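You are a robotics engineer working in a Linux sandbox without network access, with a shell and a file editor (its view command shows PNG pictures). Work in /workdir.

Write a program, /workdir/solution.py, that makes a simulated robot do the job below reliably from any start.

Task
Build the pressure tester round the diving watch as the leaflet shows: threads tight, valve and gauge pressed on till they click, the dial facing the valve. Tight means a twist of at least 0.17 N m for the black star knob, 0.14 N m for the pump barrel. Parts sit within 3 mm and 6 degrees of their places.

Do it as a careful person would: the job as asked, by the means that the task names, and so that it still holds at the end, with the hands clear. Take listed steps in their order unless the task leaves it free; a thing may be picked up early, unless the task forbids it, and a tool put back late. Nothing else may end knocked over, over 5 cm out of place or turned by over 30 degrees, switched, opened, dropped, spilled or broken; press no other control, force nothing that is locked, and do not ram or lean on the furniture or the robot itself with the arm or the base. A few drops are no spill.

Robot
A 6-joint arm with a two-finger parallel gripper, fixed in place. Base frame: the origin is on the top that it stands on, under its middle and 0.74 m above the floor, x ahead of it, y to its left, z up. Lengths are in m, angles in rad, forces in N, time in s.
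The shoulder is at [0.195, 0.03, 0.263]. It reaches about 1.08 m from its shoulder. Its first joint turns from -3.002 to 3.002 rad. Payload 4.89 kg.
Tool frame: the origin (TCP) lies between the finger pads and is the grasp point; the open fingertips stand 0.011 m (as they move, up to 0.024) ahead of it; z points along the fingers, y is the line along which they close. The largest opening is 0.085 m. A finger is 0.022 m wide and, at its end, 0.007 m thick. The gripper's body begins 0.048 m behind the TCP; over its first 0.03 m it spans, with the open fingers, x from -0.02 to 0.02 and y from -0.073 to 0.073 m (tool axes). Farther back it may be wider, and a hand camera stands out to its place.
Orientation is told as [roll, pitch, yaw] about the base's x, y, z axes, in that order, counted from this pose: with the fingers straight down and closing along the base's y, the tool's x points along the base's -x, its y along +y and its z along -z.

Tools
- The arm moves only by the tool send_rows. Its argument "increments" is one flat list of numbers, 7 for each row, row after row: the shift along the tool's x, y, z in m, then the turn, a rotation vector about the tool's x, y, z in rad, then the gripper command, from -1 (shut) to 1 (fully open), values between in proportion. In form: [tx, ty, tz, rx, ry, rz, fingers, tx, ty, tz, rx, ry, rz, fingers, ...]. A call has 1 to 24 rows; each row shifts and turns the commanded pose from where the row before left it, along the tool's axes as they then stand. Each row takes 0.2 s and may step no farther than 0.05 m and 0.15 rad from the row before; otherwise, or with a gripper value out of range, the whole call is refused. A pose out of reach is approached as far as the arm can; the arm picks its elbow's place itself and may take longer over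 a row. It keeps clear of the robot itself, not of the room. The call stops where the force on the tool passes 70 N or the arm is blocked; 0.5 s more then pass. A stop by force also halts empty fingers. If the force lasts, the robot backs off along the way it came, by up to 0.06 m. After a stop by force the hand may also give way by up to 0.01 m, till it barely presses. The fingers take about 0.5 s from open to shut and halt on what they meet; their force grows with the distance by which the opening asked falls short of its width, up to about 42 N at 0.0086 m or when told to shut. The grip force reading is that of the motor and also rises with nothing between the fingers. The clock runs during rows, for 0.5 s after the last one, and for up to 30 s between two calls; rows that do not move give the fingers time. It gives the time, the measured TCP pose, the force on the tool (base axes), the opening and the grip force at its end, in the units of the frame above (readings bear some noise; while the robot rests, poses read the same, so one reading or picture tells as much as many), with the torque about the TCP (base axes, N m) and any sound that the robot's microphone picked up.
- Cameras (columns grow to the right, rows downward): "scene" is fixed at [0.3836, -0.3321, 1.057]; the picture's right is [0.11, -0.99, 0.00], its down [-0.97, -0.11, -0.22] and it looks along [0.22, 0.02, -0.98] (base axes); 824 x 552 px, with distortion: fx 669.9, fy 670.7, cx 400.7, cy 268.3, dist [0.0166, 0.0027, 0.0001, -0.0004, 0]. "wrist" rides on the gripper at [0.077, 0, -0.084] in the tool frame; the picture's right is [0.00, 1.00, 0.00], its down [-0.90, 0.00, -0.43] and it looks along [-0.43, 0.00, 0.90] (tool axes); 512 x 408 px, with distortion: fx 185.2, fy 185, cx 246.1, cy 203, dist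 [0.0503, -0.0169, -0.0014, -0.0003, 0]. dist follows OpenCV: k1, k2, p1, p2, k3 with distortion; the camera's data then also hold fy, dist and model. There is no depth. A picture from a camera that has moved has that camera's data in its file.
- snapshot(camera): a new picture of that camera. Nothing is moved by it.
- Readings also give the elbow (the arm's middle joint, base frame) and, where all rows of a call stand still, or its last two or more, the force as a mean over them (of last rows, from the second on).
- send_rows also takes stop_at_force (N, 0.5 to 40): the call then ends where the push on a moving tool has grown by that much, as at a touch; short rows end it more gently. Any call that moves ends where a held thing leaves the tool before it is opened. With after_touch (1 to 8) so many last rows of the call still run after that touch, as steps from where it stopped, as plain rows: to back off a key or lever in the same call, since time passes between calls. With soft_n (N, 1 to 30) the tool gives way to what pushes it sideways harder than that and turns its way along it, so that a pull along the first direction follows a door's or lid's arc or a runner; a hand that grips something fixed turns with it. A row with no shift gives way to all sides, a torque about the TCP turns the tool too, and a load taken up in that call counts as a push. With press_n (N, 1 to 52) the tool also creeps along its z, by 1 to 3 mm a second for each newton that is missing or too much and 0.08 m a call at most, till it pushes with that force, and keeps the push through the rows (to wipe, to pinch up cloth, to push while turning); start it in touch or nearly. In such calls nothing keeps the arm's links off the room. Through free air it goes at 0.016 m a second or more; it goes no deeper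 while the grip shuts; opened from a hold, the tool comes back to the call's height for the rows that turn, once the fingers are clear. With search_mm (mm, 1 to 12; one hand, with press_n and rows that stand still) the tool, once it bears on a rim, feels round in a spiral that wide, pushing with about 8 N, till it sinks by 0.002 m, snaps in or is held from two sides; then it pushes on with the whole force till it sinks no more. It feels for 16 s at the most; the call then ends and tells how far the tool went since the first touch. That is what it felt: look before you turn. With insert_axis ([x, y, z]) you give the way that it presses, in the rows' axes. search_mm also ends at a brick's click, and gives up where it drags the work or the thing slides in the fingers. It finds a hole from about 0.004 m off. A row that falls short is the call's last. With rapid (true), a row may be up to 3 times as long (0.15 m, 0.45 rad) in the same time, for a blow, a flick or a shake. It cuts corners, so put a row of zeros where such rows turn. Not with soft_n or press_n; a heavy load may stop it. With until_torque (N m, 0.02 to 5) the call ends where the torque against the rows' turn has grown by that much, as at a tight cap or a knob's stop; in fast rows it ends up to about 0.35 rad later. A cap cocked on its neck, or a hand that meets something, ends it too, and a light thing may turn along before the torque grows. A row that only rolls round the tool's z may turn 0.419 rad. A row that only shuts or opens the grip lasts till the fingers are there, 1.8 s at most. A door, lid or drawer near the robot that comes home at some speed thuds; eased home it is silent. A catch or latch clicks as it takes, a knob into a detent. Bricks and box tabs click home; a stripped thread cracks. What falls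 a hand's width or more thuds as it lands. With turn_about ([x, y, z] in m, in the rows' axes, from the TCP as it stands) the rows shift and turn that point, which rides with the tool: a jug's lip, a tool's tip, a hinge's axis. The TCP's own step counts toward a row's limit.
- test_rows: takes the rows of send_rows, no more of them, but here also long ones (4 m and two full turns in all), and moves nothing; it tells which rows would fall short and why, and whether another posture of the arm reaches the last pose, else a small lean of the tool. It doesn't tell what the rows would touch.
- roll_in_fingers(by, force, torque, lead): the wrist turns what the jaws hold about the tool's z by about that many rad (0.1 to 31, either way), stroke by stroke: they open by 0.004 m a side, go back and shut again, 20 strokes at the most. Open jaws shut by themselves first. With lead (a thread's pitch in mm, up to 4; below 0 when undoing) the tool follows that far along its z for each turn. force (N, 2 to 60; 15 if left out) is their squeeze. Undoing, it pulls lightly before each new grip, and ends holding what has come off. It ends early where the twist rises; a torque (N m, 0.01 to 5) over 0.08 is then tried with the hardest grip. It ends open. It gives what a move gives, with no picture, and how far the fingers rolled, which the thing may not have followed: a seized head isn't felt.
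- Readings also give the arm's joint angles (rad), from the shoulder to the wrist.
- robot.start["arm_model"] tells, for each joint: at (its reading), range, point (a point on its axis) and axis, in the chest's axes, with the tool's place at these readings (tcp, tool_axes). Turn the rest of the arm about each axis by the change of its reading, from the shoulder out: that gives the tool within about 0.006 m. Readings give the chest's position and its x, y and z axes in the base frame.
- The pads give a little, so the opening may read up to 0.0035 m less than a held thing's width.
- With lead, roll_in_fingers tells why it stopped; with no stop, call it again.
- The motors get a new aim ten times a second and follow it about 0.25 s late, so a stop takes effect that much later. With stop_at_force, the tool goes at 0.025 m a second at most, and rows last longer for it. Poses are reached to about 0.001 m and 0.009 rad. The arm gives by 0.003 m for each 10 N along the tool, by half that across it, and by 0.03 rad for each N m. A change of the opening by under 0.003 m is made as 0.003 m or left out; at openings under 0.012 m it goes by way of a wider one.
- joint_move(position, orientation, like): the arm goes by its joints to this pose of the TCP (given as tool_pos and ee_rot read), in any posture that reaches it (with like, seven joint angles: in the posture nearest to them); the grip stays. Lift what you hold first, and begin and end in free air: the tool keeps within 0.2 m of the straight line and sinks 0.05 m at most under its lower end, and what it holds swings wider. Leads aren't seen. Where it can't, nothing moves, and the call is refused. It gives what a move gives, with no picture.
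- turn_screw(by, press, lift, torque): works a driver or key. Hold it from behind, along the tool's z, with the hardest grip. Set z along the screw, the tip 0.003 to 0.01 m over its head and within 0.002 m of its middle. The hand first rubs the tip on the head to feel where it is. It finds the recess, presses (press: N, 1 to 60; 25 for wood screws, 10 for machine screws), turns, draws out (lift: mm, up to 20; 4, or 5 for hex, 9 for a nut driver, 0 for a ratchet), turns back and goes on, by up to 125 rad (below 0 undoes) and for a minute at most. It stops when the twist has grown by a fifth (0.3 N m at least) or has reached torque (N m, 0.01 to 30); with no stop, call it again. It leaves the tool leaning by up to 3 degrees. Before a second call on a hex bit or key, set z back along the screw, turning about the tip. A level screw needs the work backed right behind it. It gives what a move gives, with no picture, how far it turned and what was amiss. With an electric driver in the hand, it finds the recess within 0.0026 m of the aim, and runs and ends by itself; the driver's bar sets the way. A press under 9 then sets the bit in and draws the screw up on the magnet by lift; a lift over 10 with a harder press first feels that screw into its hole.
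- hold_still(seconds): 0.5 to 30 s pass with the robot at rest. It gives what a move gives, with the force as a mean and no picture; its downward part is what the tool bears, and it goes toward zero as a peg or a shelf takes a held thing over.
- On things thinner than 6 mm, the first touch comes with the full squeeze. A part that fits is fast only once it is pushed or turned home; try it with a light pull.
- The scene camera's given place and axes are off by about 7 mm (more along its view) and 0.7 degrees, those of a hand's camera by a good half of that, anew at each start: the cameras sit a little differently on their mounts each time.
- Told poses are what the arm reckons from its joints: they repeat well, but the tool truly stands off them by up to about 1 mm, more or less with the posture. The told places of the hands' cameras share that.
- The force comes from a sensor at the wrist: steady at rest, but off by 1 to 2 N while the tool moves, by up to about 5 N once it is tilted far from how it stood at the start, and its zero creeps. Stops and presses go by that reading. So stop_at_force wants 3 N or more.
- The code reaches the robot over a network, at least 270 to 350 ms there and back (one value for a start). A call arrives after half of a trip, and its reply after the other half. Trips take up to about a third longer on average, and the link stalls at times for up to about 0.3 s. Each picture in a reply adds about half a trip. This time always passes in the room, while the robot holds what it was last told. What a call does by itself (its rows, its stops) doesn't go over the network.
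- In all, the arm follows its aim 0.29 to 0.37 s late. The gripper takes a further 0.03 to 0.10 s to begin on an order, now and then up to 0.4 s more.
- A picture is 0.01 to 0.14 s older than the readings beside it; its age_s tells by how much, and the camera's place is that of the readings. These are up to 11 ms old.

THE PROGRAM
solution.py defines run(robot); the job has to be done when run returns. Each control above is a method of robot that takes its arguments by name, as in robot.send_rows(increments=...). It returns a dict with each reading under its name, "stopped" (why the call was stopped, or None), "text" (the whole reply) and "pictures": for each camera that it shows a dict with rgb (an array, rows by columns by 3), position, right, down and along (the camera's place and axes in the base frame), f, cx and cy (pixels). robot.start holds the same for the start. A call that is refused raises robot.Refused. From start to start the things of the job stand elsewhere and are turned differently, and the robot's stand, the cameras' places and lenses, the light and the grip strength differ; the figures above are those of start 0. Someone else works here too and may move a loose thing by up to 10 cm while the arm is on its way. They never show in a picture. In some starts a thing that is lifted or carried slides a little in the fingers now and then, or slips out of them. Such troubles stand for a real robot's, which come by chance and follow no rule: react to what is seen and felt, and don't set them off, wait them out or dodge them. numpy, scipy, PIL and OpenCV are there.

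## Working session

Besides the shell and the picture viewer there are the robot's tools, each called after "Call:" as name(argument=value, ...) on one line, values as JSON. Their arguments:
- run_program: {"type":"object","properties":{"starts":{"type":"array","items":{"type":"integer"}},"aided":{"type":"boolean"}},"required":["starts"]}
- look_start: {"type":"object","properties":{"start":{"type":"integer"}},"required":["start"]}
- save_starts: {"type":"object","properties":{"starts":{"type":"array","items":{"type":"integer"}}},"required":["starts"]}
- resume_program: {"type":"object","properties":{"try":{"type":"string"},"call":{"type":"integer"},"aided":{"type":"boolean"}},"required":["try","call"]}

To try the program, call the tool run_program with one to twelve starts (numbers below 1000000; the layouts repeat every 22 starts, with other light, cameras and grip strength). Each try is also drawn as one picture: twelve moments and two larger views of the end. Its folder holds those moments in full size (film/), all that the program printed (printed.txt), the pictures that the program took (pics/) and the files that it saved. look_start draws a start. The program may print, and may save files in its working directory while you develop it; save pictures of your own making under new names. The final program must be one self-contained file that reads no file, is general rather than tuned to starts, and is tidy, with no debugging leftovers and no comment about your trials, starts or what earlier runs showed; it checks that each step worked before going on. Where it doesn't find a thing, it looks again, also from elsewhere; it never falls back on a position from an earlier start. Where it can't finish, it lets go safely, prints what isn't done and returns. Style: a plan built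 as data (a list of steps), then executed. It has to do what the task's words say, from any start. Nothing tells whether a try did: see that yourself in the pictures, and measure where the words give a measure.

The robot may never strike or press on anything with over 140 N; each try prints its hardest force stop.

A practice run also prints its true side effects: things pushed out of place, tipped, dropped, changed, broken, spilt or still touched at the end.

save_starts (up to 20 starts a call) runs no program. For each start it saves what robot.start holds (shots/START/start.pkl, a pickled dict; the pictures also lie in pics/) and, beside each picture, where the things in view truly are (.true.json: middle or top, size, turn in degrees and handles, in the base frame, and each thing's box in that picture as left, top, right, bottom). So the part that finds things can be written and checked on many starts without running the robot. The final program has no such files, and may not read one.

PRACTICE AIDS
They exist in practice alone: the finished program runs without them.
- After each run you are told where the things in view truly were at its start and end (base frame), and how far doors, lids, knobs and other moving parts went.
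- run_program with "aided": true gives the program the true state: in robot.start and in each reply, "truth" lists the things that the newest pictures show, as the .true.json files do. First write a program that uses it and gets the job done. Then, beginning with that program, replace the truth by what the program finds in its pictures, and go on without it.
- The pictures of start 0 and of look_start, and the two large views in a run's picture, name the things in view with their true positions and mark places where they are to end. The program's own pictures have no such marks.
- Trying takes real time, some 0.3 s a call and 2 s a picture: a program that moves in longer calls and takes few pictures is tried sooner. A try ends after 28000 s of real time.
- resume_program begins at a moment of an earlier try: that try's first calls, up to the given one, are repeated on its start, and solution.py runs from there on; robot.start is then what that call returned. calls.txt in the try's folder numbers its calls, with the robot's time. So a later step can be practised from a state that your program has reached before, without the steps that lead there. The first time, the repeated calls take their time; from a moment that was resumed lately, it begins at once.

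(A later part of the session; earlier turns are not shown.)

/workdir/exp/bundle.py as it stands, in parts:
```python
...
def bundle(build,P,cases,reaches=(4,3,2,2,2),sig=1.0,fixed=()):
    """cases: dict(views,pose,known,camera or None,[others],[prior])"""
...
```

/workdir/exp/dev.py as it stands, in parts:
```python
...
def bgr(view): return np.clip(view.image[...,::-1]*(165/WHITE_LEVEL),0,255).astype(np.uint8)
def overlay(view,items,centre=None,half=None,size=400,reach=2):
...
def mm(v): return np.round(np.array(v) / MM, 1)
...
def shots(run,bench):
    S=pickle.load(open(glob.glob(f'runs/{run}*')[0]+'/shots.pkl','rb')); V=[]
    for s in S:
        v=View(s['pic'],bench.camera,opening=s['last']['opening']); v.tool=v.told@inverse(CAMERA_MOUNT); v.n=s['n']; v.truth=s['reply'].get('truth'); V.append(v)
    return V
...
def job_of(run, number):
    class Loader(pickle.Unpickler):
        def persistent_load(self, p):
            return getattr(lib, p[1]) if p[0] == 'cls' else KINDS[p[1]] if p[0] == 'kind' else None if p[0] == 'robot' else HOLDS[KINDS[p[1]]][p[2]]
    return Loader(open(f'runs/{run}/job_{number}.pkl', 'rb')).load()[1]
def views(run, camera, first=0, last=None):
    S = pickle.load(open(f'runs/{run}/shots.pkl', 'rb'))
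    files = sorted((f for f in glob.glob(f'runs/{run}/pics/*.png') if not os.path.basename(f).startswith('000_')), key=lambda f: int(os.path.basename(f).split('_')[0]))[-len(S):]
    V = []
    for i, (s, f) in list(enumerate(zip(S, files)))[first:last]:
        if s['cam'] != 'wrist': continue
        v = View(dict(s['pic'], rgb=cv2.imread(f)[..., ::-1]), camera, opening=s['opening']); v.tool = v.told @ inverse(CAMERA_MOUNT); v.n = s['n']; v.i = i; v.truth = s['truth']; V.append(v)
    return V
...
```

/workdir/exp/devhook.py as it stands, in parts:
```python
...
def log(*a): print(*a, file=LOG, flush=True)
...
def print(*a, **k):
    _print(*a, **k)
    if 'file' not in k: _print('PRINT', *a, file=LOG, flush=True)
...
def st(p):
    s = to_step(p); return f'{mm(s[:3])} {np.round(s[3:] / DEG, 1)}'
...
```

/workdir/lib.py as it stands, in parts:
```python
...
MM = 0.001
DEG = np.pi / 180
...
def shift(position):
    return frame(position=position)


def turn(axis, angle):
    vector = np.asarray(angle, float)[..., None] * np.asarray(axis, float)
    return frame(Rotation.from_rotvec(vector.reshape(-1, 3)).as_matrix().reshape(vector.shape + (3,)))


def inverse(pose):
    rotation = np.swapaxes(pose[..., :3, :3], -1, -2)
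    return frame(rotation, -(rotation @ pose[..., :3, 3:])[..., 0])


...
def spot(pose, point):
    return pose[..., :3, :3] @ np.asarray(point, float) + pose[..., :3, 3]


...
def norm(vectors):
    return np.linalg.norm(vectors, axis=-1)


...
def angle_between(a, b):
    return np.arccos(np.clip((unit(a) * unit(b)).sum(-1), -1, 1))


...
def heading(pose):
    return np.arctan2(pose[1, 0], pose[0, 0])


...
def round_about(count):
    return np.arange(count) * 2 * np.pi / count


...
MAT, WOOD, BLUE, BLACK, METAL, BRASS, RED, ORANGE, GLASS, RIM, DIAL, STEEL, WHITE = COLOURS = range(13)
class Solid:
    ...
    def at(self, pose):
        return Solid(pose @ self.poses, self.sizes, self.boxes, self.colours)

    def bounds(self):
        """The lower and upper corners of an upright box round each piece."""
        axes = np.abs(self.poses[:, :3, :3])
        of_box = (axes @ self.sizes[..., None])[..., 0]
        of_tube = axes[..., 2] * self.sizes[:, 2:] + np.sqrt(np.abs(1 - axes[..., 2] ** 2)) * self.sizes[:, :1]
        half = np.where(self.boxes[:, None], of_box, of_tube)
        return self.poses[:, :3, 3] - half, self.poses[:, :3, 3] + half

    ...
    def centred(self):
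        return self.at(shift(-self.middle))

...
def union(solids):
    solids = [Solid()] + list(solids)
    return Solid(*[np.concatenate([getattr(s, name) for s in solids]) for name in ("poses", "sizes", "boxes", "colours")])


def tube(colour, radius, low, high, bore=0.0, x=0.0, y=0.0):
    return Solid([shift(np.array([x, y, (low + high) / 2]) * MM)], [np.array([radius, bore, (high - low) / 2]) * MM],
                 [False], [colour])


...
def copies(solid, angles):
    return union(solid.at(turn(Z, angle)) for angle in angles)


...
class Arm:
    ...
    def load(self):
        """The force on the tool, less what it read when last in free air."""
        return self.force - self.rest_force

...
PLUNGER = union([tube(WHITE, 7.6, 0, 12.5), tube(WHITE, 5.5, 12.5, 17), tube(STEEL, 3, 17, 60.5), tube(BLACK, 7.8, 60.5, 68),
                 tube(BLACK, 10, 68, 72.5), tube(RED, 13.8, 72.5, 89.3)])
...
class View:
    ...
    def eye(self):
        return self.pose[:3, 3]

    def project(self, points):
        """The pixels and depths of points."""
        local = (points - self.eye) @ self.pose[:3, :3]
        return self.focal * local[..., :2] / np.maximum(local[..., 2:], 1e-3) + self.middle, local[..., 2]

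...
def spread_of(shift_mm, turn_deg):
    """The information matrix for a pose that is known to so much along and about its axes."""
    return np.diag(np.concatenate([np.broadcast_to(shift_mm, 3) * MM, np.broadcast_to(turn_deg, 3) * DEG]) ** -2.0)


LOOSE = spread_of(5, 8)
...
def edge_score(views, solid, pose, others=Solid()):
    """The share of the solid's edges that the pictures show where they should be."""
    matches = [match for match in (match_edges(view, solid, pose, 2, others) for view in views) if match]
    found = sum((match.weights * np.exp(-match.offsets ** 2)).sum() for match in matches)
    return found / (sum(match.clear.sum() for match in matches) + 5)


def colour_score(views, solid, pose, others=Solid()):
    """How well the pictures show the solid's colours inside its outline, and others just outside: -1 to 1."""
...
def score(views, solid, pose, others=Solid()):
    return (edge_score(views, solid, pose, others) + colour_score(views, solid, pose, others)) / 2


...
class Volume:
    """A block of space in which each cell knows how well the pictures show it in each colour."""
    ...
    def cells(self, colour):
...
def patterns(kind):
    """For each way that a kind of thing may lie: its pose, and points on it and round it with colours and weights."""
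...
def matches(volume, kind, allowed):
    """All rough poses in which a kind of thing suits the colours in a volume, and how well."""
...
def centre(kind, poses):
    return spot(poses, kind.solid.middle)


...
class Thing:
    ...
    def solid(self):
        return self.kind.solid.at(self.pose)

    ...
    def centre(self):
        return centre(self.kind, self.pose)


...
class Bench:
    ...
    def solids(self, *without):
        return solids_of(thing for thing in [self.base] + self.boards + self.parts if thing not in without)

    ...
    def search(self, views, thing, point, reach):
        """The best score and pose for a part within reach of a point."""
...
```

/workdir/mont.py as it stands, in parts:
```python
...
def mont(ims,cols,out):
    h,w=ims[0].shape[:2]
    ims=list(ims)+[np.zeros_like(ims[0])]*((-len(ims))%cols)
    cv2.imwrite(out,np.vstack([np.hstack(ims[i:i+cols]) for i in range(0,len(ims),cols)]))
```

View /workdir/runs/018_start17/film.png

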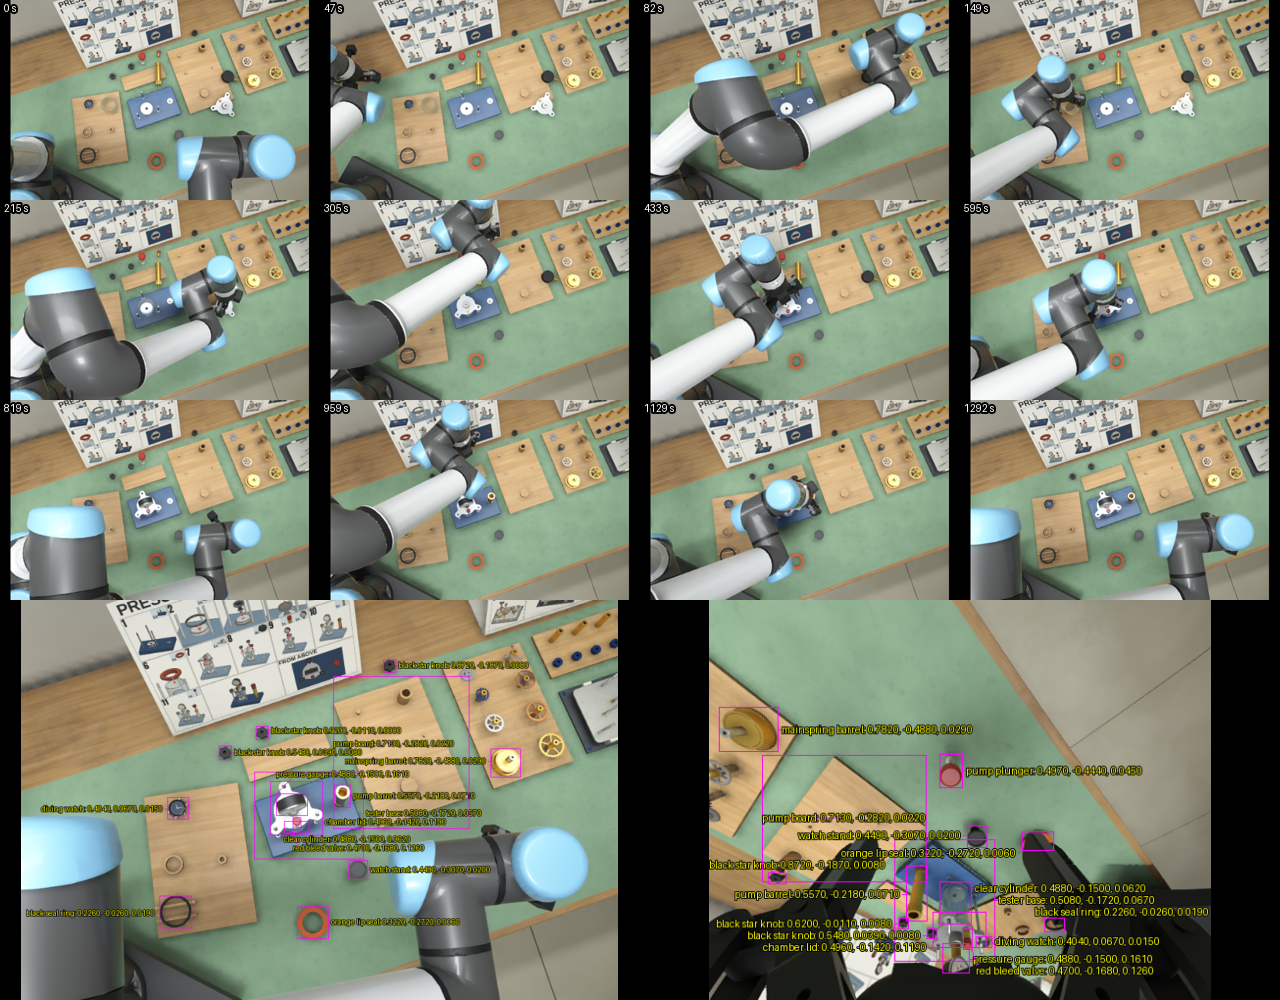

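```bash
cd /workdir && cat exp/bundle.py | head -60; cat mont.py; grep -n -B3 -E "^in hand|^located" runs/018_start17/log.txt | grep -E "snap|in hand|located" | awk '/plunger/{f=1} f' | head -40 | cut -c1-100
```

```text
from dev import *
def moved(s0,s1,pts,pcs):
    loc=np.einsum('nij,nj->ni',inverse(s0.poses)[pcs][:,:3],np.c_[pts,np.ones(len(pts))])
    a,b=s0.sizes[pcs],s1.sizes[pcs]; box=s0.boxes[pcs]
    r=np.hypot(loc[:,0],loc[:,1]); outer=np.abs(r-a[:,0])<np.abs(r-a[:,1])
    k=np.where(outer,b[:,0]/a[:,0],b[:,1]/np.maximum(a[:,1],1e-9))
    new=np.where(box[:,None],loc*b/np.maximum(a,1e-9),loc*np.stack([k,k,b[:,2]/a[:,2]],1))
    return np.einsum('nij,nj->ni',s1.poses[pcs][:,:3],np.c_[new,np.ones(len(pts))])
def bundle(build,P,cases,reaches=(4,3,2,2,2),sig=1.0,fixed=()):
    """cases: dict(views,pose,known,camera or None,[others],[prior])"""
    names=[k for k in P if k not in fixed]; P=dict(P); P0=dict(P); n=len(names)
    for c in cases: c.setdefault('prior',c['pose'])
    for reach in reaches:
        s0=build(**P); S=[build(**{**P,k:P[k]+0.05}) for k in names]
        H=np.eye(n)/sig**2; g=-np.array([P[k]-P0[k] for k in names])/sig**2; keep=[]; res=[]
        for c in cases:
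            rows=[];off=[];w=[]; pose=c['pose']; cam=c.get('camera')
            for v in c['views']:
                m=match_edges(v,s0,pose,reach,c.get('others',Solid()))
                if m is None: continue
                tc=inverse(v.pose)@pose; own=m.slopes@tc[:3,:3]
                D=np.stack([((moved(s0,s,m.points,m.pieces)-m.points)*own).sum(1)/0.05 for s in S],1)
                rows.append(np.hstack([own,np.cross(m.points,own),-np.hstack([m.slopes,np.cross(apply(tc,m.points),m.slopes)])*(v.camera is cam),D])); off.append(m.offsets); w.append(m.weights)
            if not rows: continue
            A,o,w=np.concatenate(rows),np.concatenate(off),np.concatenate(w)
            w=w/(1+(o/(0.45*reach))**2)**2; res.append(np.sqrt((w*o*o).sum()/w.sum()))
            held=block_diag(c['known'],MOUNT); pull=-held@np.r_[to_step(inverse(c['prior'])@pose),to_step(cam.error if cam else np.eye(4))]
            N=(A.T*w)@A; b=A.T@(w*o); N[:12,:12]+=held; b[:12]+=pull
            Ki=np.linalg.inv(N[:12,:12]); H+=N[12:,12:]-N[12:,:12]@Ki@N[:12,12:]; g+=b[12:]-N[12:,:12]@Ki@b[:12]; keep.append((c,Ki,b[:12],N[:12,12:]))
        dp=np.linalg.solve(H,g)
        for k,x in zip(names,dp): P[k]+=x
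        for c,Ki,b,C in keep:
            st=Ki@(b-C@dp); c['pose']=c['pose']@from_step(st[:6])
            if c.get('camera'):
                c['camera'].error=c['camera'].error@from_step(st[6:])
    sd=np.sqrt(np.diag(np.linalg.inv(H)))
    print(' '.join(f'{k}={P[k]:.2f}({e:.2f})' for k,e in zip(names,sd)),'rms',round(np.mean(res),3))
    return P
import cv2,numpy as np,glob,sys
def mont(ims,cols,out):
    h,w=ims[0].shape[:2]
    ims=list(ims)+[np.zeros_like(ims[0])]*((-len(ims))%cols)
    cv2.imwrite(out,np.vstack([np.hstack(ims[i:i+cols]) for i in range(0,len(ims),cols)]))
634:located plunger 0.7 [657.3 -47.6  43.5] err [ 0.3 -0.6 -1.5] tilt 0.1 true 0
650-457 snap 100
651:in hand [-5.7  0.   4.9] [0.3 1.3 0. ] [0.58 0.73]
654-459 snap 101
655:in hand [-5.7  0.   4.9] [0.3 1.3 0. ] [0.64 0.66]
661-462 snap 102
662:in hand [-5.7  0.   4.9] [ 0.3  1.3 -0. ] [0.65 0.67]
679-471 snap 103
680:in hand [-6.5  0.1  6.4] [ 0.3  0.1 -0. ] [0.56 0.66]
686-474 snap 104
687:in hand [-6.5  0.2  6.4] [ 0.3  0.1 -0. ] [0.67 0.68]
705-485 snap 105
706:in hand [-6.5  0.2  6.4] [ 0.2  0.1 -0. ] [0.67 0.68]
721-498 snap 107
723-500 snap 108
724:located plunger 0.61 [ 501.8 -440.4   43.7] err [ 0.8 -0.4 -1.3] tilt 0.0 true 0
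740-512 snap 110
741:in hand [-4.9  0.   5.7] [ 0.2  1.6 -0. ] [0.54 0.67]
744-514 snap 111
745:in hand [-4.9  0.   5.7] [ 0.2  1.7 -0. ] [0.66 0.67]
751-517 snap 112
752:in hand [-4.9  0.   5.7] [ 0.2  1.6 -0. ] [0.68 0.68]
787-542 snap 117
789-544 snap 118
790:located plunger 0.64 [ 557.  -217.5   99.1] err [ 2.  -1.5 -1.9] tilt 7.7 true 5
806-556 snap 120
807:in hand [-5.7  0.   4.7] [0.2 4.  0. ] [0.45 0.57]
809-557 snap 121
810:in hand [-5.7  0.   4.7] [0.2 4.  0. ] [0.56 0.57]
816-560 snap 122
817:in hand [-5.9  0.1  5.4] [0.2 2.9 0. ] [0.6  0.65]
835-571 snap 123
836:in hand [-5.9  0.1  5.4] [0.2 2.9 0. ] [0.7  0.69]
851-584 snap 125
853-586 snap 126
854:located plunger 0.6 [ 494.5 -440.4   43.5] err [ 0.5 -0.4 -1.5] tilt 0.2 true 0
871-599 snap 128
872:in hand [-6.   0.1  6.3] [0.3 1.8 0. ] [0.45 0.58]
876-602 snap 129
877:in hand [-6.   0.1  6.3] [0.3 1.8 0. ] [0.66 0.66]
```

```bash
cd /workdir && cat > exp/t30.py <<'EOF'
from dev import *
run='018_start17'; job=job_of(run,7); cam=job.bench.camera
V={v.i:v for v in views(run,cam,96,120)}
ims=[]
def crop(v,c,half=70,k=3):
    p=v.project(c)[0].astype(int); im=cv2.copyMakeBorder(bgr(v),half,half,half,half,0)
    return cv2.resize(im[p[1]:p[1]+2*half,p[0]:p[0]+2*half],None,fx=k,fy=k,interpolation=cv2.INTER_CUBIC)
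for i in (96,97,98,99,100,101,102,116,117):
    v=V[i]; t=[t for t in v.truth if t['name']=='pump plunger']
    print(i,t and (t[0]['centre'],t[0]['size'],t[0]['tilt']), t and mm(spot(inverse(v.tool),t[0]['centre'])))
    ims.append(crop(v,np.array(t[0]['centre'])+Z*0.02))
mont(ims,3,'v/a.png')
EOF
rm -f v/a.png; python3 exp/t30.py
```

```text
96 ([0.657, -0.047, 0.045], [0.028, 0.028, 0.09], 0) [ 9.8 -0.6 74.1]
97 ([0.657, -0.047, 0.045], [0.028, 0.028, 0.09], 0) [10.6  1.1 73.3]
98 ([0.657, -0.047, 0.045], [0.028, 0.028, 0.09], 0) [10.4 -0.7 73.3]
99 ([0.657, -0.047, 0.045], [0.028, 0.028, 0.09], 0) [  0.4   1.1 102.1]
100 ([0.656, -0.047, 0.097], [0.028, 0.028, 0.09], 0) [-0.8 -1.  52.6]
101 ([0.555, -0.216, 0.188], [0.028, 0.028, 0.09], 2) [-0.1  0.6 52.3]
102 ([0.556, -0.215, 0.173], [0.028, 0.028, 0.09], 2) [-0.3  0.  52.2]
116 ([0.555, -0.216, 0.101], [0.028, 0.028, 0.09], 5) [ 6.4  3.6 71.3]
117 ([0.555, -0.216, 0.101], [0.028, 0.028, 0.09], 5) [12.1  2.2 71.1]
```

View /workdir/v/a.png

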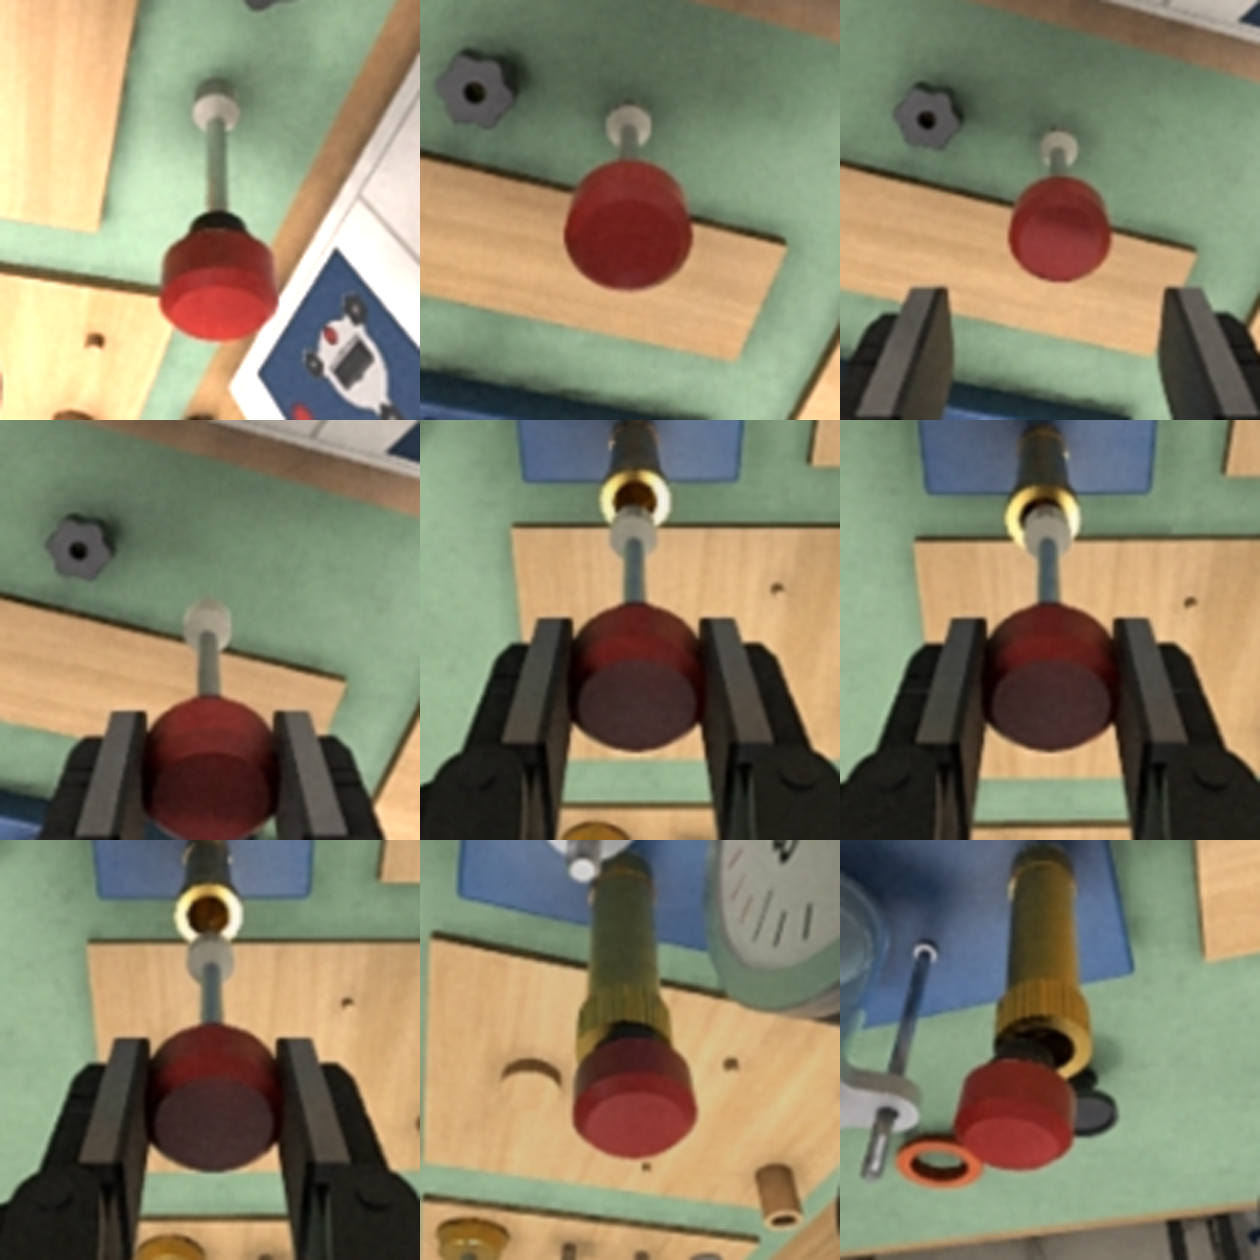

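```bash
cd /workdir && cat > exp/cases.py <<'EOF'
from bundle import *
import re
def cases_of(kind, pattern='runs/01[789]_*', limit=14, per_run=2):
    out=[]; name=kind.name.split()[-1]
    for d in sorted(glob.glob(pattern)):
        run=os.path.basename(d)
        if not os.path.exists(d+'/job_99.pkl'): continue
        L=open(d+'/log.txt').read().split('\n'); step=0; n=0
        for k,l in enumerate(L):
            if l.startswith('====='): step=l.split()[1]
            if l.startswith('located '+name) and n<per_run:
                before=[int(x.split()[2]) for x in L[:k] if re.match(r'\d+ snap',x)][-3:]
                after=[]
                for x in L[k+1:]:
                    if re.match(r'\d+ snap',x): after=[int(x.split()[2])]
                    if x.startswith('reached'): break
                    if x.startswith(('located','PRINT','Trace')): after=[]; break
                job=job_of(run,int(step)); V=views(run,job.bench.camera,before[0],(after or before)[-1]+1)
                c=np.array([float(x) for x in re.search(r'\[(.*?)\]',l).group(1).split()])*MM
                th=min((t for t in job.bench.parts if t.kind is kind),key=lambda t: 9 if t.pose is None else norm(t.centre-c)); th.pose=None
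                q,p=job.bench.search(V,th,c,0.01)
                T=[t for v in V for t in v.truth if t['name']==kind.name]
                t=min(T,key=lambda t:norm(c-t['centre']))
                if q>0.5: out.append(dict(views=V,pose=p,known=LOOSE,others=job.bench.solids(th),truth=t,run=run,q=q)); n+=1
                if len(out)>=limit: return out
    return out
def report(C,solid):
    for c in C:
        print(c['run'],round(c['q'],2),'->',round(score(c['views'],solid,c['pose'],c['others']),2),'err',mm(spot(c['pose'],solid.middle)-c['truth']['centre']),'tilt',round(angle_between(c['pose'][:3,2],Z)/DEG,1),c['truth']['tilt'],c['truth']['size'],'low',mm(solid.at(c['pose']).bounds()[0][:,2].min()))
EOF
cat > exp/t31.py <<'EOF'
from cases import *
C=cases_of(plunger,per_run=4)
def build(r0,h0,r1,h1,rr,zc,rc,zf,rf,zk,rk,zs,rt,top):
    return union([tube(WHITE,r0,0,h0),tube(WHITE,r1,h0,h1),tube(STEEL,rr,h1,zc),tube(BLACK,rc,zc,zf),tube(BLACK,rf,zf,zk),tube(RED,rk,zk,zs),tube(RED,rt,zs,top)])
P=dict(r0=7.6,h0=12.5,r1=5.5,h1=17,rr=3,zc=60.5,rc=7.8,zf=68,rf=10,zk=72.5,rk=13.9,zs=85.5,rt=11.3,top=90)
for c in C:
    if c['truth']['tilt']==0: c['pose']=shift(c['pose'][:3,3]*(1,1,0)); c['known']=spread_of((5,5,0.3),(0.2,0.2,1))
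P=bundle(build,P,C,fixed=('top',)); S=build(**P); report(C,S)
mont([overlay(v,[(S,c['pose'])],size=420) for c in C[:3] for v in c['views'][:3]],3,'v/a.png')
EOF
rm -f v/a.png; python3 exp/t31.py
```

```text
r0=7.60(1.00) h0=12.50(1.00) r1=5.50(1.00) h1=17.00(1.00) rr=3.00(1.00) zc=60.50(1.00) rc=7.80(1.00) zf=68.00(1.00) rf=10.00(1.00) zk=72.50(1.00) rk=13.90(1.00) zs=85.50(1.00) rt=11.30(1.00) rms nan
numpy/_core/fromnumeric.py:3860: RuntimeWarning: Mean of empty slice.
  return _methods._mean(a, axis=axis, dtype=dtype,
numpy/_core/_methods.py:144: RuntimeWarning: invalid value encountered in scalar divide
  ret = ret.dtype.type(ret / rcount)
Traceback (most recent call last):
  File "/workdir/exp/t31.py", line 9, in <module>
    mont([overlay(v,[(S,c['pose'])],size=420) for c in C[:3] for v in c['views'][:3]],3,'v/a.png')
    ~~~~^^^^^^^^^^^^^^^^^^^^^^^^^^^^^^^^^^^^^^^^^^^^^^^^^^^^^^^^^^^^^^^^^^^^^^^^^^^^^^^^^^^^^^^^^^
  File "/workdir/mont.py", line 3, in mont
    h,w=ims[0].shape[:2]
        ~~~^^^
IndexError: list index out of range
```

View /workdir/v/a.png

```text
The path /workdir/v/a.png does not exist. Please provide a valid path.
```

```bash
cd /workdir && sed -i "s/                if q>0.5: out/                if q<=0.5: print('skip',run,q,len(V))\n                if q>0.5: out/" exp/cases.py && python3 exp/t31.py 2>&1 | head -8; ls runs | tail -12
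```

```text
numpy/_core/fromnumeric.py:3860: RuntimeWarning: Mean of empty slice.
  return _methods._mean(a, axis=axis, dtype=dtype,
numpy/_core/_methods.py:144: RuntimeWarning: invalid value encountered in scalar divide
  ret = ret.dtype.type(ret / rcount)
skip 018_start17 -1 4
skip 018_start17 -1 4
skip 018_start17 -1 4
skip 018_start17 -1 4
013_start12
014_start12
014_start16
015_start12
016_start12
017_start11
017_start14
017_start17
018_start11
018_start14
018_start17
018_start3
```

```bash
cd /workdir && cat > exp/t32.py <<'EOF'
from cases import *
run='018_start17'; job=job_of(run,7); V=views(run,job.bench.camera,96,100)
th=next(t for t in job.bench.parts if t.kind is plunger); print(th.pose)
c=np.array([657.3,-47.6,43.5])*MM
print(job.bench.search(V,th,c,0.03)); th.pose=None
print(job.bench.search(V,th,c,0.03))
kind=plunger; half = 0.03 + kind.solid.centred.extent + 0.015
top = 2 * kind.solid.centred.extent + 0.025
volume = Volume(V, shift(c * (1, 1, 0)), (-half, -half, 0.001), (half, half, top), 0.75 * kind.grain)
t,p=matches(volume,kind,None); print(len(t), [(round(x,2),mm(centre(kind,q))) for x,q in zip(np.sort(t)[::-1][:5],p[np.argsort(t)[::-1][:5]])])
for pose,pts,cols,w in patterns(kind): print(mm(pts[0]),cols[0], volume.cells(cols[0])[int(round(pts[0][2]/volume.grain))].max())
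EOF
python3 exp/t32.py
```

```text
[[ 0.715  0.699 -0.006  0.657]
 [-0.699  0.715  0.006 -0.048]
 [ 0.008  0.     1.    -0.   ]
 [ 0.     0.     0.     1.   ]]
(np.float64(0.19255468379316773), array([[ 0.715,  0.699,  0.01 ,  0.656],
       [-0.698,  0.712,  0.075, -0.053],
       [ 0.045, -0.061,  0.997,  0.001],
       [ 0.   ,  0.   ,  0.   ,  1.   ]]))
(-1, None)
0 []
[-1.9 -1.  89.3] 6 62
[-34.9  -1.2  42.5] 6 8
[-38.    0.3  27.6] 6 -10
[-35.    1.2  29.7] 6 -11
[-1.9 -1.1 89.3] 12 99
```

```bash
cd /workdir && cat > exp/t32.py <<'EOF'
from cases import *
run='018_start17'; job=job_of(run,7); V=views(run,job.bench.camera,96,100)
th=next(t for t in job.bench.parts if t.kind is plunger)
print([ (round(edge_score([v],PLUNGER,th.pose),2), round(colour_score([v],PLUNGER,th.pose),2)) for v in V], st(job.bench.camera.error))
mont([overlay(v,[(PLUNGER,th.pose)],size=420) for v in V],2,'v/a.png')
print(len(pickle.load(open(f'runs/{run}/shots.pkl','rb'))), len(glob.glob(f'runs/{run}/pics/*.png')))
EOF
rm -f v/a.png; python3 exp/t32.py; ls runs/018_start17/pics | head -5;  ls runs/018_start17/pics | tail -5
```

```text
[(np.float64(0.05), np.float64(0.09)), (np.float64(0.08), np.float64(0.26)), (np.float64(0.24), np.float64(0.47)), (np.float64(0.01), np.float64(-0.31))] [-0.5  1.6 11.6] [0.  0.1 0.3]
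131 134
000_scene.json
000_scene.png
000_wrist.json
000_wrist.png
001_scene.json
654_wrist.png
657_wrist.json
657_wrist.png
669_wrist.json
669_wrist.png
```

View /workdir/v/a.png

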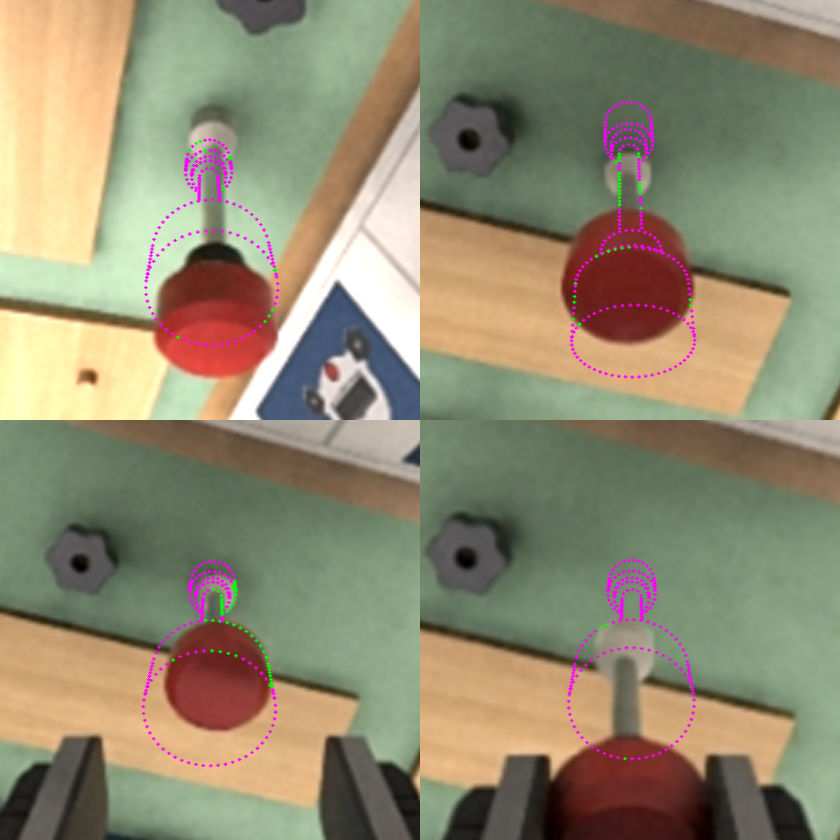

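```bash
cd /workdir && python3 - <<'EOF'
s=open('exp/dev.py').read()
s=s.replace("""key=lambda f: int(os.path.basename(f).split('_')[0]))[-len(S):]""","""key=lambda f: int(os.path.basename(f).split('_')[0]))
    import json
    k0 = next(k for k, f in enumerate(files) if norm(np.subtract(json.load(open(f[:-3] + 'json'))['position'], S[0]['pic']['position'])) < 3e-4)
    files = files[k0:]""")
open('exp/dev.py','w').write(s)
EOF
head -c 400 runs/018_start17/pics/657_wrist.json; rm -f v/a.png; python3 exp/t31.py
```

```text
{"position": [0.4964, -0.1592, 0.3084], "right": [0.7006, 0.7136, -0.0012], "down": [0.6357, -0.6233, 0.4554], "along": [0.3242, -0.3198, -0.8903], "f": 185.2, "cx": 246.1, "cy": 203.0, "fy": 185.0, "dist": [0.0503, -0.0169, -0.0014, -0.0003, 0], "model": "radial", "age_s": 0.027}skip 018_start17 -1 4
r0=7.43(0.07) h0=11.80(0.40) r1=6.21(0.16) h1=17.06(0.38) rr=2.84(0.08) zc=62.72(0.50) rc=6.88(0.33) zf=68.15(0.75) rf=9.07(0.39) zk=75.77(0.16) rk=13.89(0.04) zs=86.95(0.14) rt=11.42(0.10) rms 0.301
018_start17 0.71 -> 0.76 err [ 0.2 -0.6  0.5] tilt 0.1 0 [0.028, 0.028, 0.09] low 0.5
018_start17 0.65 -> 0.71 err [ 0.7 -0.5  0.4] tilt 0.1 0 [0.028, 0.028, 0.09] low 0.4
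018_start17 0.65 -> 0.69 err [ 0.7 -0.3  0.3] tilt 0.0 0 [0.028, 0.028, 0.09] low 0.3
```

View /workdir/v/a.png

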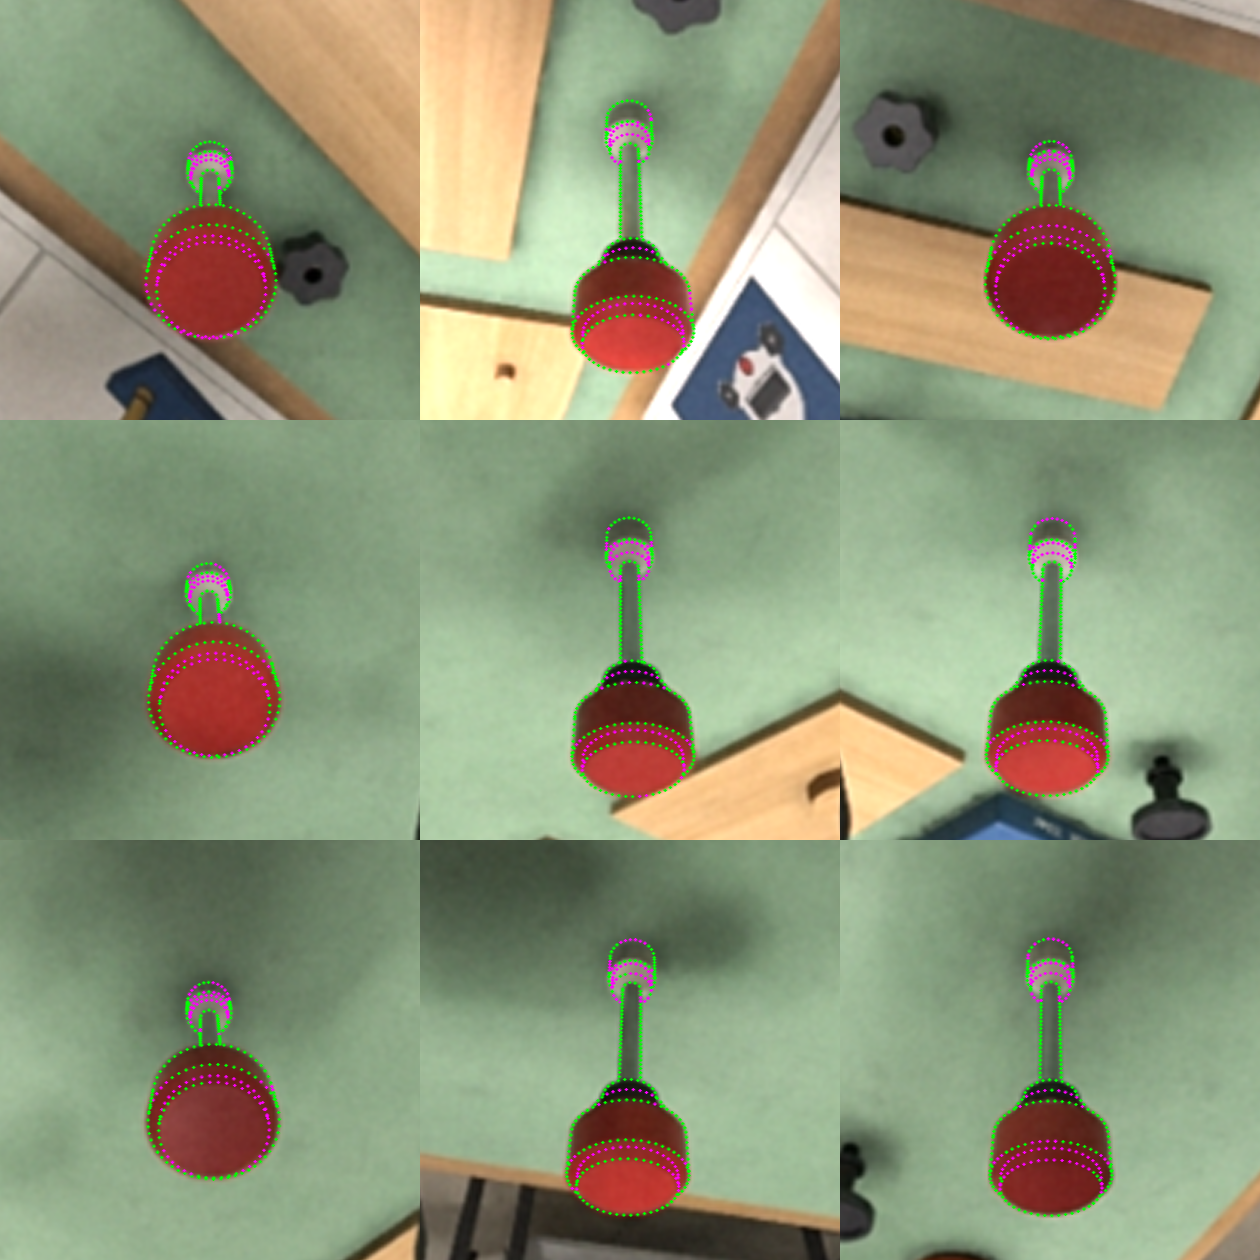

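```bash
cd /workdir && cat > exp/t33.py <<'EOF'
from cases import *
ims=[]
for kind in (knob,valve,barrel,gauge):
    C=cases_of(kind,per_run=3 if kind in (knob,barrel) else 1); report(C,kind.solid)
    c=C[0]
    for v in c['views'][:2]: ims+= [overlay(v,[(kind.solid,c['pose'])],size=320)]
    for v in C[-1]['views'][1:3]: 
        s=kind.solid.at(C[-1]['pose']); lo,hi=s.bounds(); ims+= [overlay(v,[],(lo.min(0)+hi.max(0))/2,norm(hi.max(0)-lo.min(0))*0.5,size=320)]
mont(ims,4,'v/a.png')
EOF
rm -f v/a.png; python3 exp/t33.py
```

```text
018_start14 0.7 -> 0.7 err [-1.   1.   1.9] tilt 1.6 0 [0.025, 0.025, 0.016] low 2.0
018_start14 0.75 -> 0.75 err [-0.8  0.7  1.6] tilt 0.6 0 [0.025, 0.025, 0.016] low 1.8
018_start14 0.74 -> 0.74 err [-0.7  0.2  1.8] tilt 0.2 0 [0.025, 0.025, 0.016] low 2.1
017_start11 0.7 -> 0.7 err [0.  0.4 0.9] tilt 87.5 86 [0.014, 0.014, 0.025] low 9.2
018_start11 0.71 -> 0.71 err [-0.1  0.2  1. ] tilt 86.3 87 [0.014, 0.014, 0.025] low 9.3
018_start17 0.78 -> 0.78 err [ 0.4 -0.3  0.8] tilt 86.2 87 [0.014, 0.014, 0.025] low 1.1
018_start3 0.74 -> 0.74 err [ 1.9 -0.7  0.5] tilt 86.5 87 [0.014, 0.014, 0.025] low 0.8
018_start17 0.8 -> 0.8 err [-0.1 -0.5  0.8] tilt 91.9 92 [0.026, 0.025, 0.092] low 5.6
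018_start17 0.82 -> 0.82 err [ 0.6 -0.8 -0.1] tilt 88.9 89 [0.026, 0.025, 0.092] low 0.4
018_start17 0.7 -> 0.7 err [ 0.6 -1.   0.8] tilt 0.1 0 [0.026, 0.025, 0.092] low 0.8
018_start11 0.67 -> 0.67 err [ 1.  -0.2 -0.3] tilt 90.8 90 [0.05, 0.02, 0.069] low 8.0
018_start17 0.75 -> 0.75 err [ 0.5 -0.8 -0.4] tilt 79.5 79 [0.05, 0.02, 0.069] low 0.9
```

View /workdir/v/a.png

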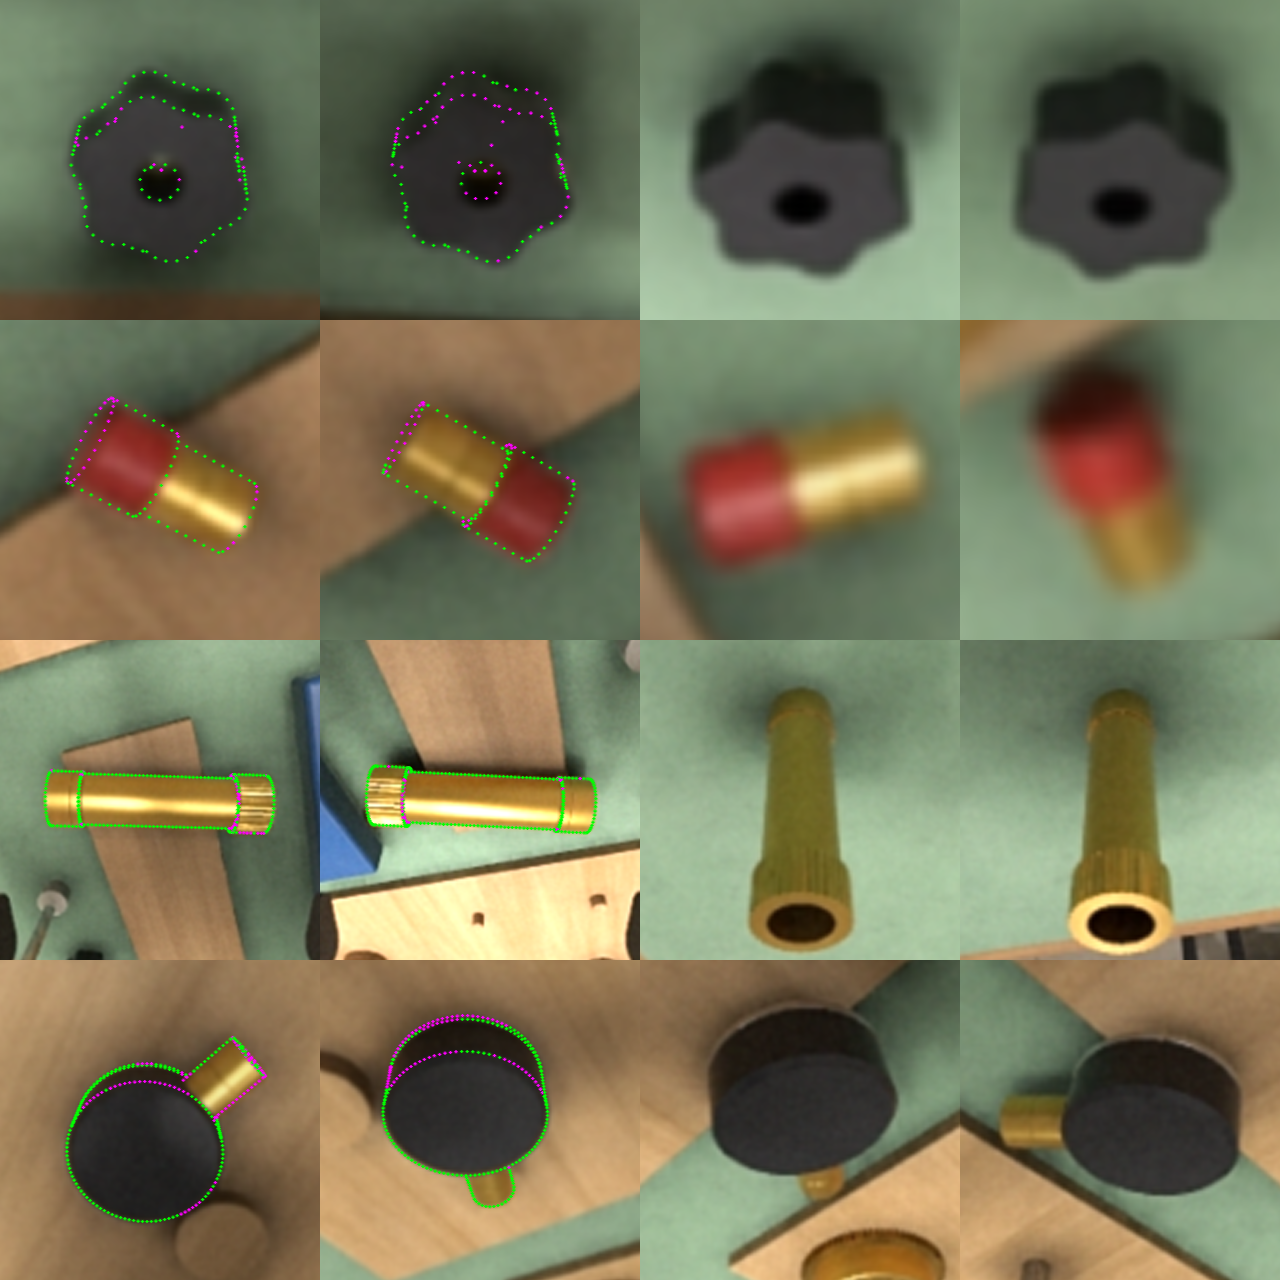

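```bash
cd /workdir && for r in 018_start14 018_start11 018_start3; do grep -B7 -A2 "slipped out" runs/$r/log.txt | cut -c1-175; echo; done
```

```text
reached 0.66 [-0.4 -0.1 -0.4] [-0.1 -0.1 -0.2]
58 send 1  t140 [ 218.6 -235.6   42.2] F [ 1.  -0.8  1.1] T [0.1, 0.1, -0.01] o 4.5 44.2  
59 send 8  t143 [ 218.8 -235.4   93.9] F [ 0.7 -0.9  0.5] T [0.11, 0.07, -0.04] o 4.5 44.4  
> look
60 snap 25
in hand [ 2.2 -0.7 -0.6] [1.  0.7 0. ] [0.26 0.69]
61 send 15  t146 [ 240.5 -423.9  211.5] F [ 0.5 -0.7  1. ] T [0.09, 0.05, -0.02] o 0.0 35.3 stopped in row 9: the held thing left the too {'heard': 'thud'}
PRINT lay the black ring round the boss: the part slipped out of the fingers
62 send 2  t147 [ 240.4 -423.8  231.4] F [ 1.1 -0.9  0.1] T [0.13, 0.15, -0.04] o 0.0 34.9  
> insert
--
321 send 2  t688 [ 412.  -360.   103.8] F [ 0.3  0.1 -0.4] T [-0.04, 0.04, 0.0] o 76.0 0.0  
322 send 2  t689 [ 413.  -360.4  104.7] F [-0.2  0.3 -0.9] T [-0.07, -0.03, 0.01] o 76.0 0.0  
323 send 3 {'stop_at_force': 5} t691 [ 412.3 -361.9   87.3] F [ 0.6  0.3 -0.3] T [-0.06, 0.09, 0.0] o 76.0 0.0  
324 send 4 {'stop_at_force': 3} t692 [ 412.9 -361.9   84.1] F [ 0.3  0.4 -0.8] T [-0.09, 0.04, 0.0] o 76.0 0.1  
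reached 0.52 [0.8 0.1 0.1] [-0.2  0.1  0.1]
325 send 1  t695 [ 412.9 -361.8   84.3] F [ 0.3  0.1 -0.6] T [-0.08, 0.0, 0.01] o 59.2 28.1  
326 send 7  t697 [ 413.4 -362.3  134.7] F [ 0.2  0.5 -0.9] T [-0.1, 0.04, -0.01] o 54.4 0.1 stopped in row 7: the held thing left the too 
PRINT set the cylinder on the black ring: the part slipped out of the fingers
327 send 2  t698 [ 413.3 -362.4  155. ] F [ 0.3  0.3 -1. ] T [-0.07, 0.05, -0.02] o 54.4 0.1  
> insert

97 send 2  t231 [ 438.1 -781.3   57.8] F [0.9 0.6 0.7] T [-0.1, 0.16, 0.04] o 40.4 0.2  
98 send 2  t232 [ 437.9 -782.2   57.8] F [0.5 0.9 0.9] T [-0.12, 0.07, 0.04] o 40.4 0.0  
99 send 3 {'stop_at_force': 5} t234 [ 436.1 -780.9   42. ] F [0.3 0.4 1.1] T [-0.07, 0.06, 0.03] o 40.4 0.1  
100 send 4 {'stop_at_force': 3} t236 [ 435.6 -779.8   37.9] F [0.2 0.5 1. ] T [-0.08, 0.04, 0.02] o 40.4 0.1  
reached 0.64 [-0.1 -0.8  0.4] [ 0.1  0.1 -0.4]
101 send 1  t237 [ 435.9 -779.7   37.8] F [0.1 0.9 0.9] T [-0.18, 0.01, 0.02] o 23.7 30.2  
102 send 8  t240 [ 435.7 -780.1   88.3] F [0.5 1.  0. ] T [-0.14, 0.11, 0.02] o 12.7 0.0 stopped in row 8: the held thing left the too 
PRINT lower the lid over the rods: the part slipped out of the fingers
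103 send 2  t241 [ 435.6 -780.3  108.2] F [0.1 0.5 0.8] T [-0.07, 0.02, 0.0] o 16.0 0.0  
> insert

reached 0.66 [0.4 0.9 0.9] [-0.1 -0.3 -0.5]
195 send 1  t418 [ 501.7 -916.5   30.4] F [ 1.9 -1.3 -0.8] T [0.14, 0.22, -0.09] o 14.0 39.2  
196 send 8  t421 [ 502.  -916.8   82.4] F [ 1.5 -1.3 -1.6] T [0.08, 0.16, -0.07] o 14.0 39.3  
> look
197 snap 67
in hand [-0.  0. -0.] [-0. -0. -0.] [0.56 0.58]
198 send 24  t427 [  82.  -651.8  191.5] F [ 0.4 -0.2  1. ] T [0.03, 0.01, 0.01] o 4.3 0.1 stopped in row 24: the held thing left the to {'heard': 'thud'}
PRINT press the valve on: the part slipped out of the fingers
  SHIFTED red bleed valve 17 tilt 87 -> 87 z 0.007
199 send 2  t429 [  82.2 -651.9  212.5] F [0.3 0.3 1.1] T [-0.05, 0.0, 0.0] o 4.3 0.1  
```

```bash
cd /workdir && grep -B8 -m1 "no clear way" runs/018_start14/log.txt | cut -c1-175; cat > exp/t34.py <<'EOF'
from cases import *
C=cases_of(knob,per_run=3)
def build(rc,rl,xl,z0,top,b):
    return union([tube(BRASS, 7, 0, z0, bore=2.8), tube(BLACK, rc, z0, top, bore=b), copies(tube(BLACK, rl, z0, top, x=xl), round_about(6))])
for c in C: c['pose']=shift(c['pose'][:3,3]*(1,1,0))@turn(Z,heading(c['pose'])); c['known']=spread_of((5,5,0.1),(0.2,0.2,8))
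P=bundle(build,dict(rc=10.9,rl=4.5,xl=7.9,z0=5,top=16,b=2.7),C); report(C,build(**P))
C=cases_of(valve,per_run=2)
def build(r0,z0,r1,top): return tube(BRASS,r0,0,z0)+tube(RED,r1,z0,top)
for c in C:
    c['pose']=shift(Z*(c['truth']['centre'][2]-centre(valve,c['pose'])[2]))@c['pose']; 
    R=np.eye(6); R[:3,:3]=c['pose'][:3,:3]; c['known']=R.T@spread_of((5,5,0.15),8)@R
P=bundle(build,dict(r0=5.8,z0=14,r1=6.8,top=24.6),C); report(C,build(**P))
EOF
python3 exp/t34.py
```

```text
215 send 3 {'stop_at_force': 5} t479 [ 334.8 -188.8   38. ] F [-0.3 -0.4 -0.2] T [0.04, -0.03, 0.01] o 56.0 0.0  
216 send 4 {'stop_at_force': 3} t481 [ 335.2 -188.    33.9] F [-0.2 -0.3  0.1] T [0.04, -0.01, 0.0] o 56.0 0.1  
reached 0.64 [-0.1 -0.6  0.6] [-0.2  0.3 -0.2]
217 send 1  t482 [ 335.1 -187.9   34.1] F [-0.2  0.2  0.1] T [-0.03, -0.01, 0.01] o 41.3 41.8  
218 send 8  t485 [ 335.1 -187.9   85.7] F [-0.1 -0.2 -0.9] T [0.03, -0.01, -0.03] o 41.3 42.2  
> look
219 snap 68
in hand [-0.2 -0.  -0.2] [ 0.  -0.2 -0. ] [0.62 0.62]
PRINT lay the watch on the stand: no clear way for the arm
rc=10.75(0.10) rl=4.15(0.18) xl=8.48(0.21) z0=7.12(0.25) top=17.35(0.14) b=3.07(0.17) rms 0.301
018_start14 0.7 -> 0.69 err [-0.9  0.9  0.7] tilt 0.0 0 [0.025, 0.025, 0.016] low 0.0
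018_start14 0.75 -> 0.74 err [-0.8  0.7  0.7] tilt 0.0 0 [0.025, 0.025, 0.016] low -0.0
018_start14 0.74 -> 0.73 err [-0.7  0.2  0.7] tilt 0.0 0 [0.025, 0.025, 0.016] low 0.0
r0=5.66(0.05) z0=13.87(0.11) r1=6.51(0.05) top=24.30(0.12) rms 0.337
017_start11 0.7 -> 0.73 err [0.2 0.2 0.8] tilt 83.8 86 [0.014, 0.014, 0.025] low 8.9
017_start11 0.76 -> 0.76 err [ 0.2 -0.   0.4] tilt 87.4 86 [0.014, 0.014, 0.025] low 9.0
018_start11 0.71 -> 0.73 err [-0.   0.1  0.8] tilt 82.8 87 [0.014, 0.014, 0.025] low 8.7
018_start11 0.79 -> 0.79 err [ 0.6 -0.2  0.9] tilt 82.4 87 [0.014, 0.014, 0.025] low 0.7
018_start17 0.78 -> 0.78 err [ 0.4 -0.3  0.6] tilt 83.6 87 [0.014, 0.014, 0.025] low 0.6
018_start3 0.74 -> 0.77 err [ 1.9 -0.6  0.6] tilt 83.9 87 [0.014, 0.014, 0.025] low 0.7
018_start3 0.64 -> 0.65 err [ 1.3 -0.1  0.4] tilt 86.6 87 [0.014, 0.014, 0.025] low 1.0
```

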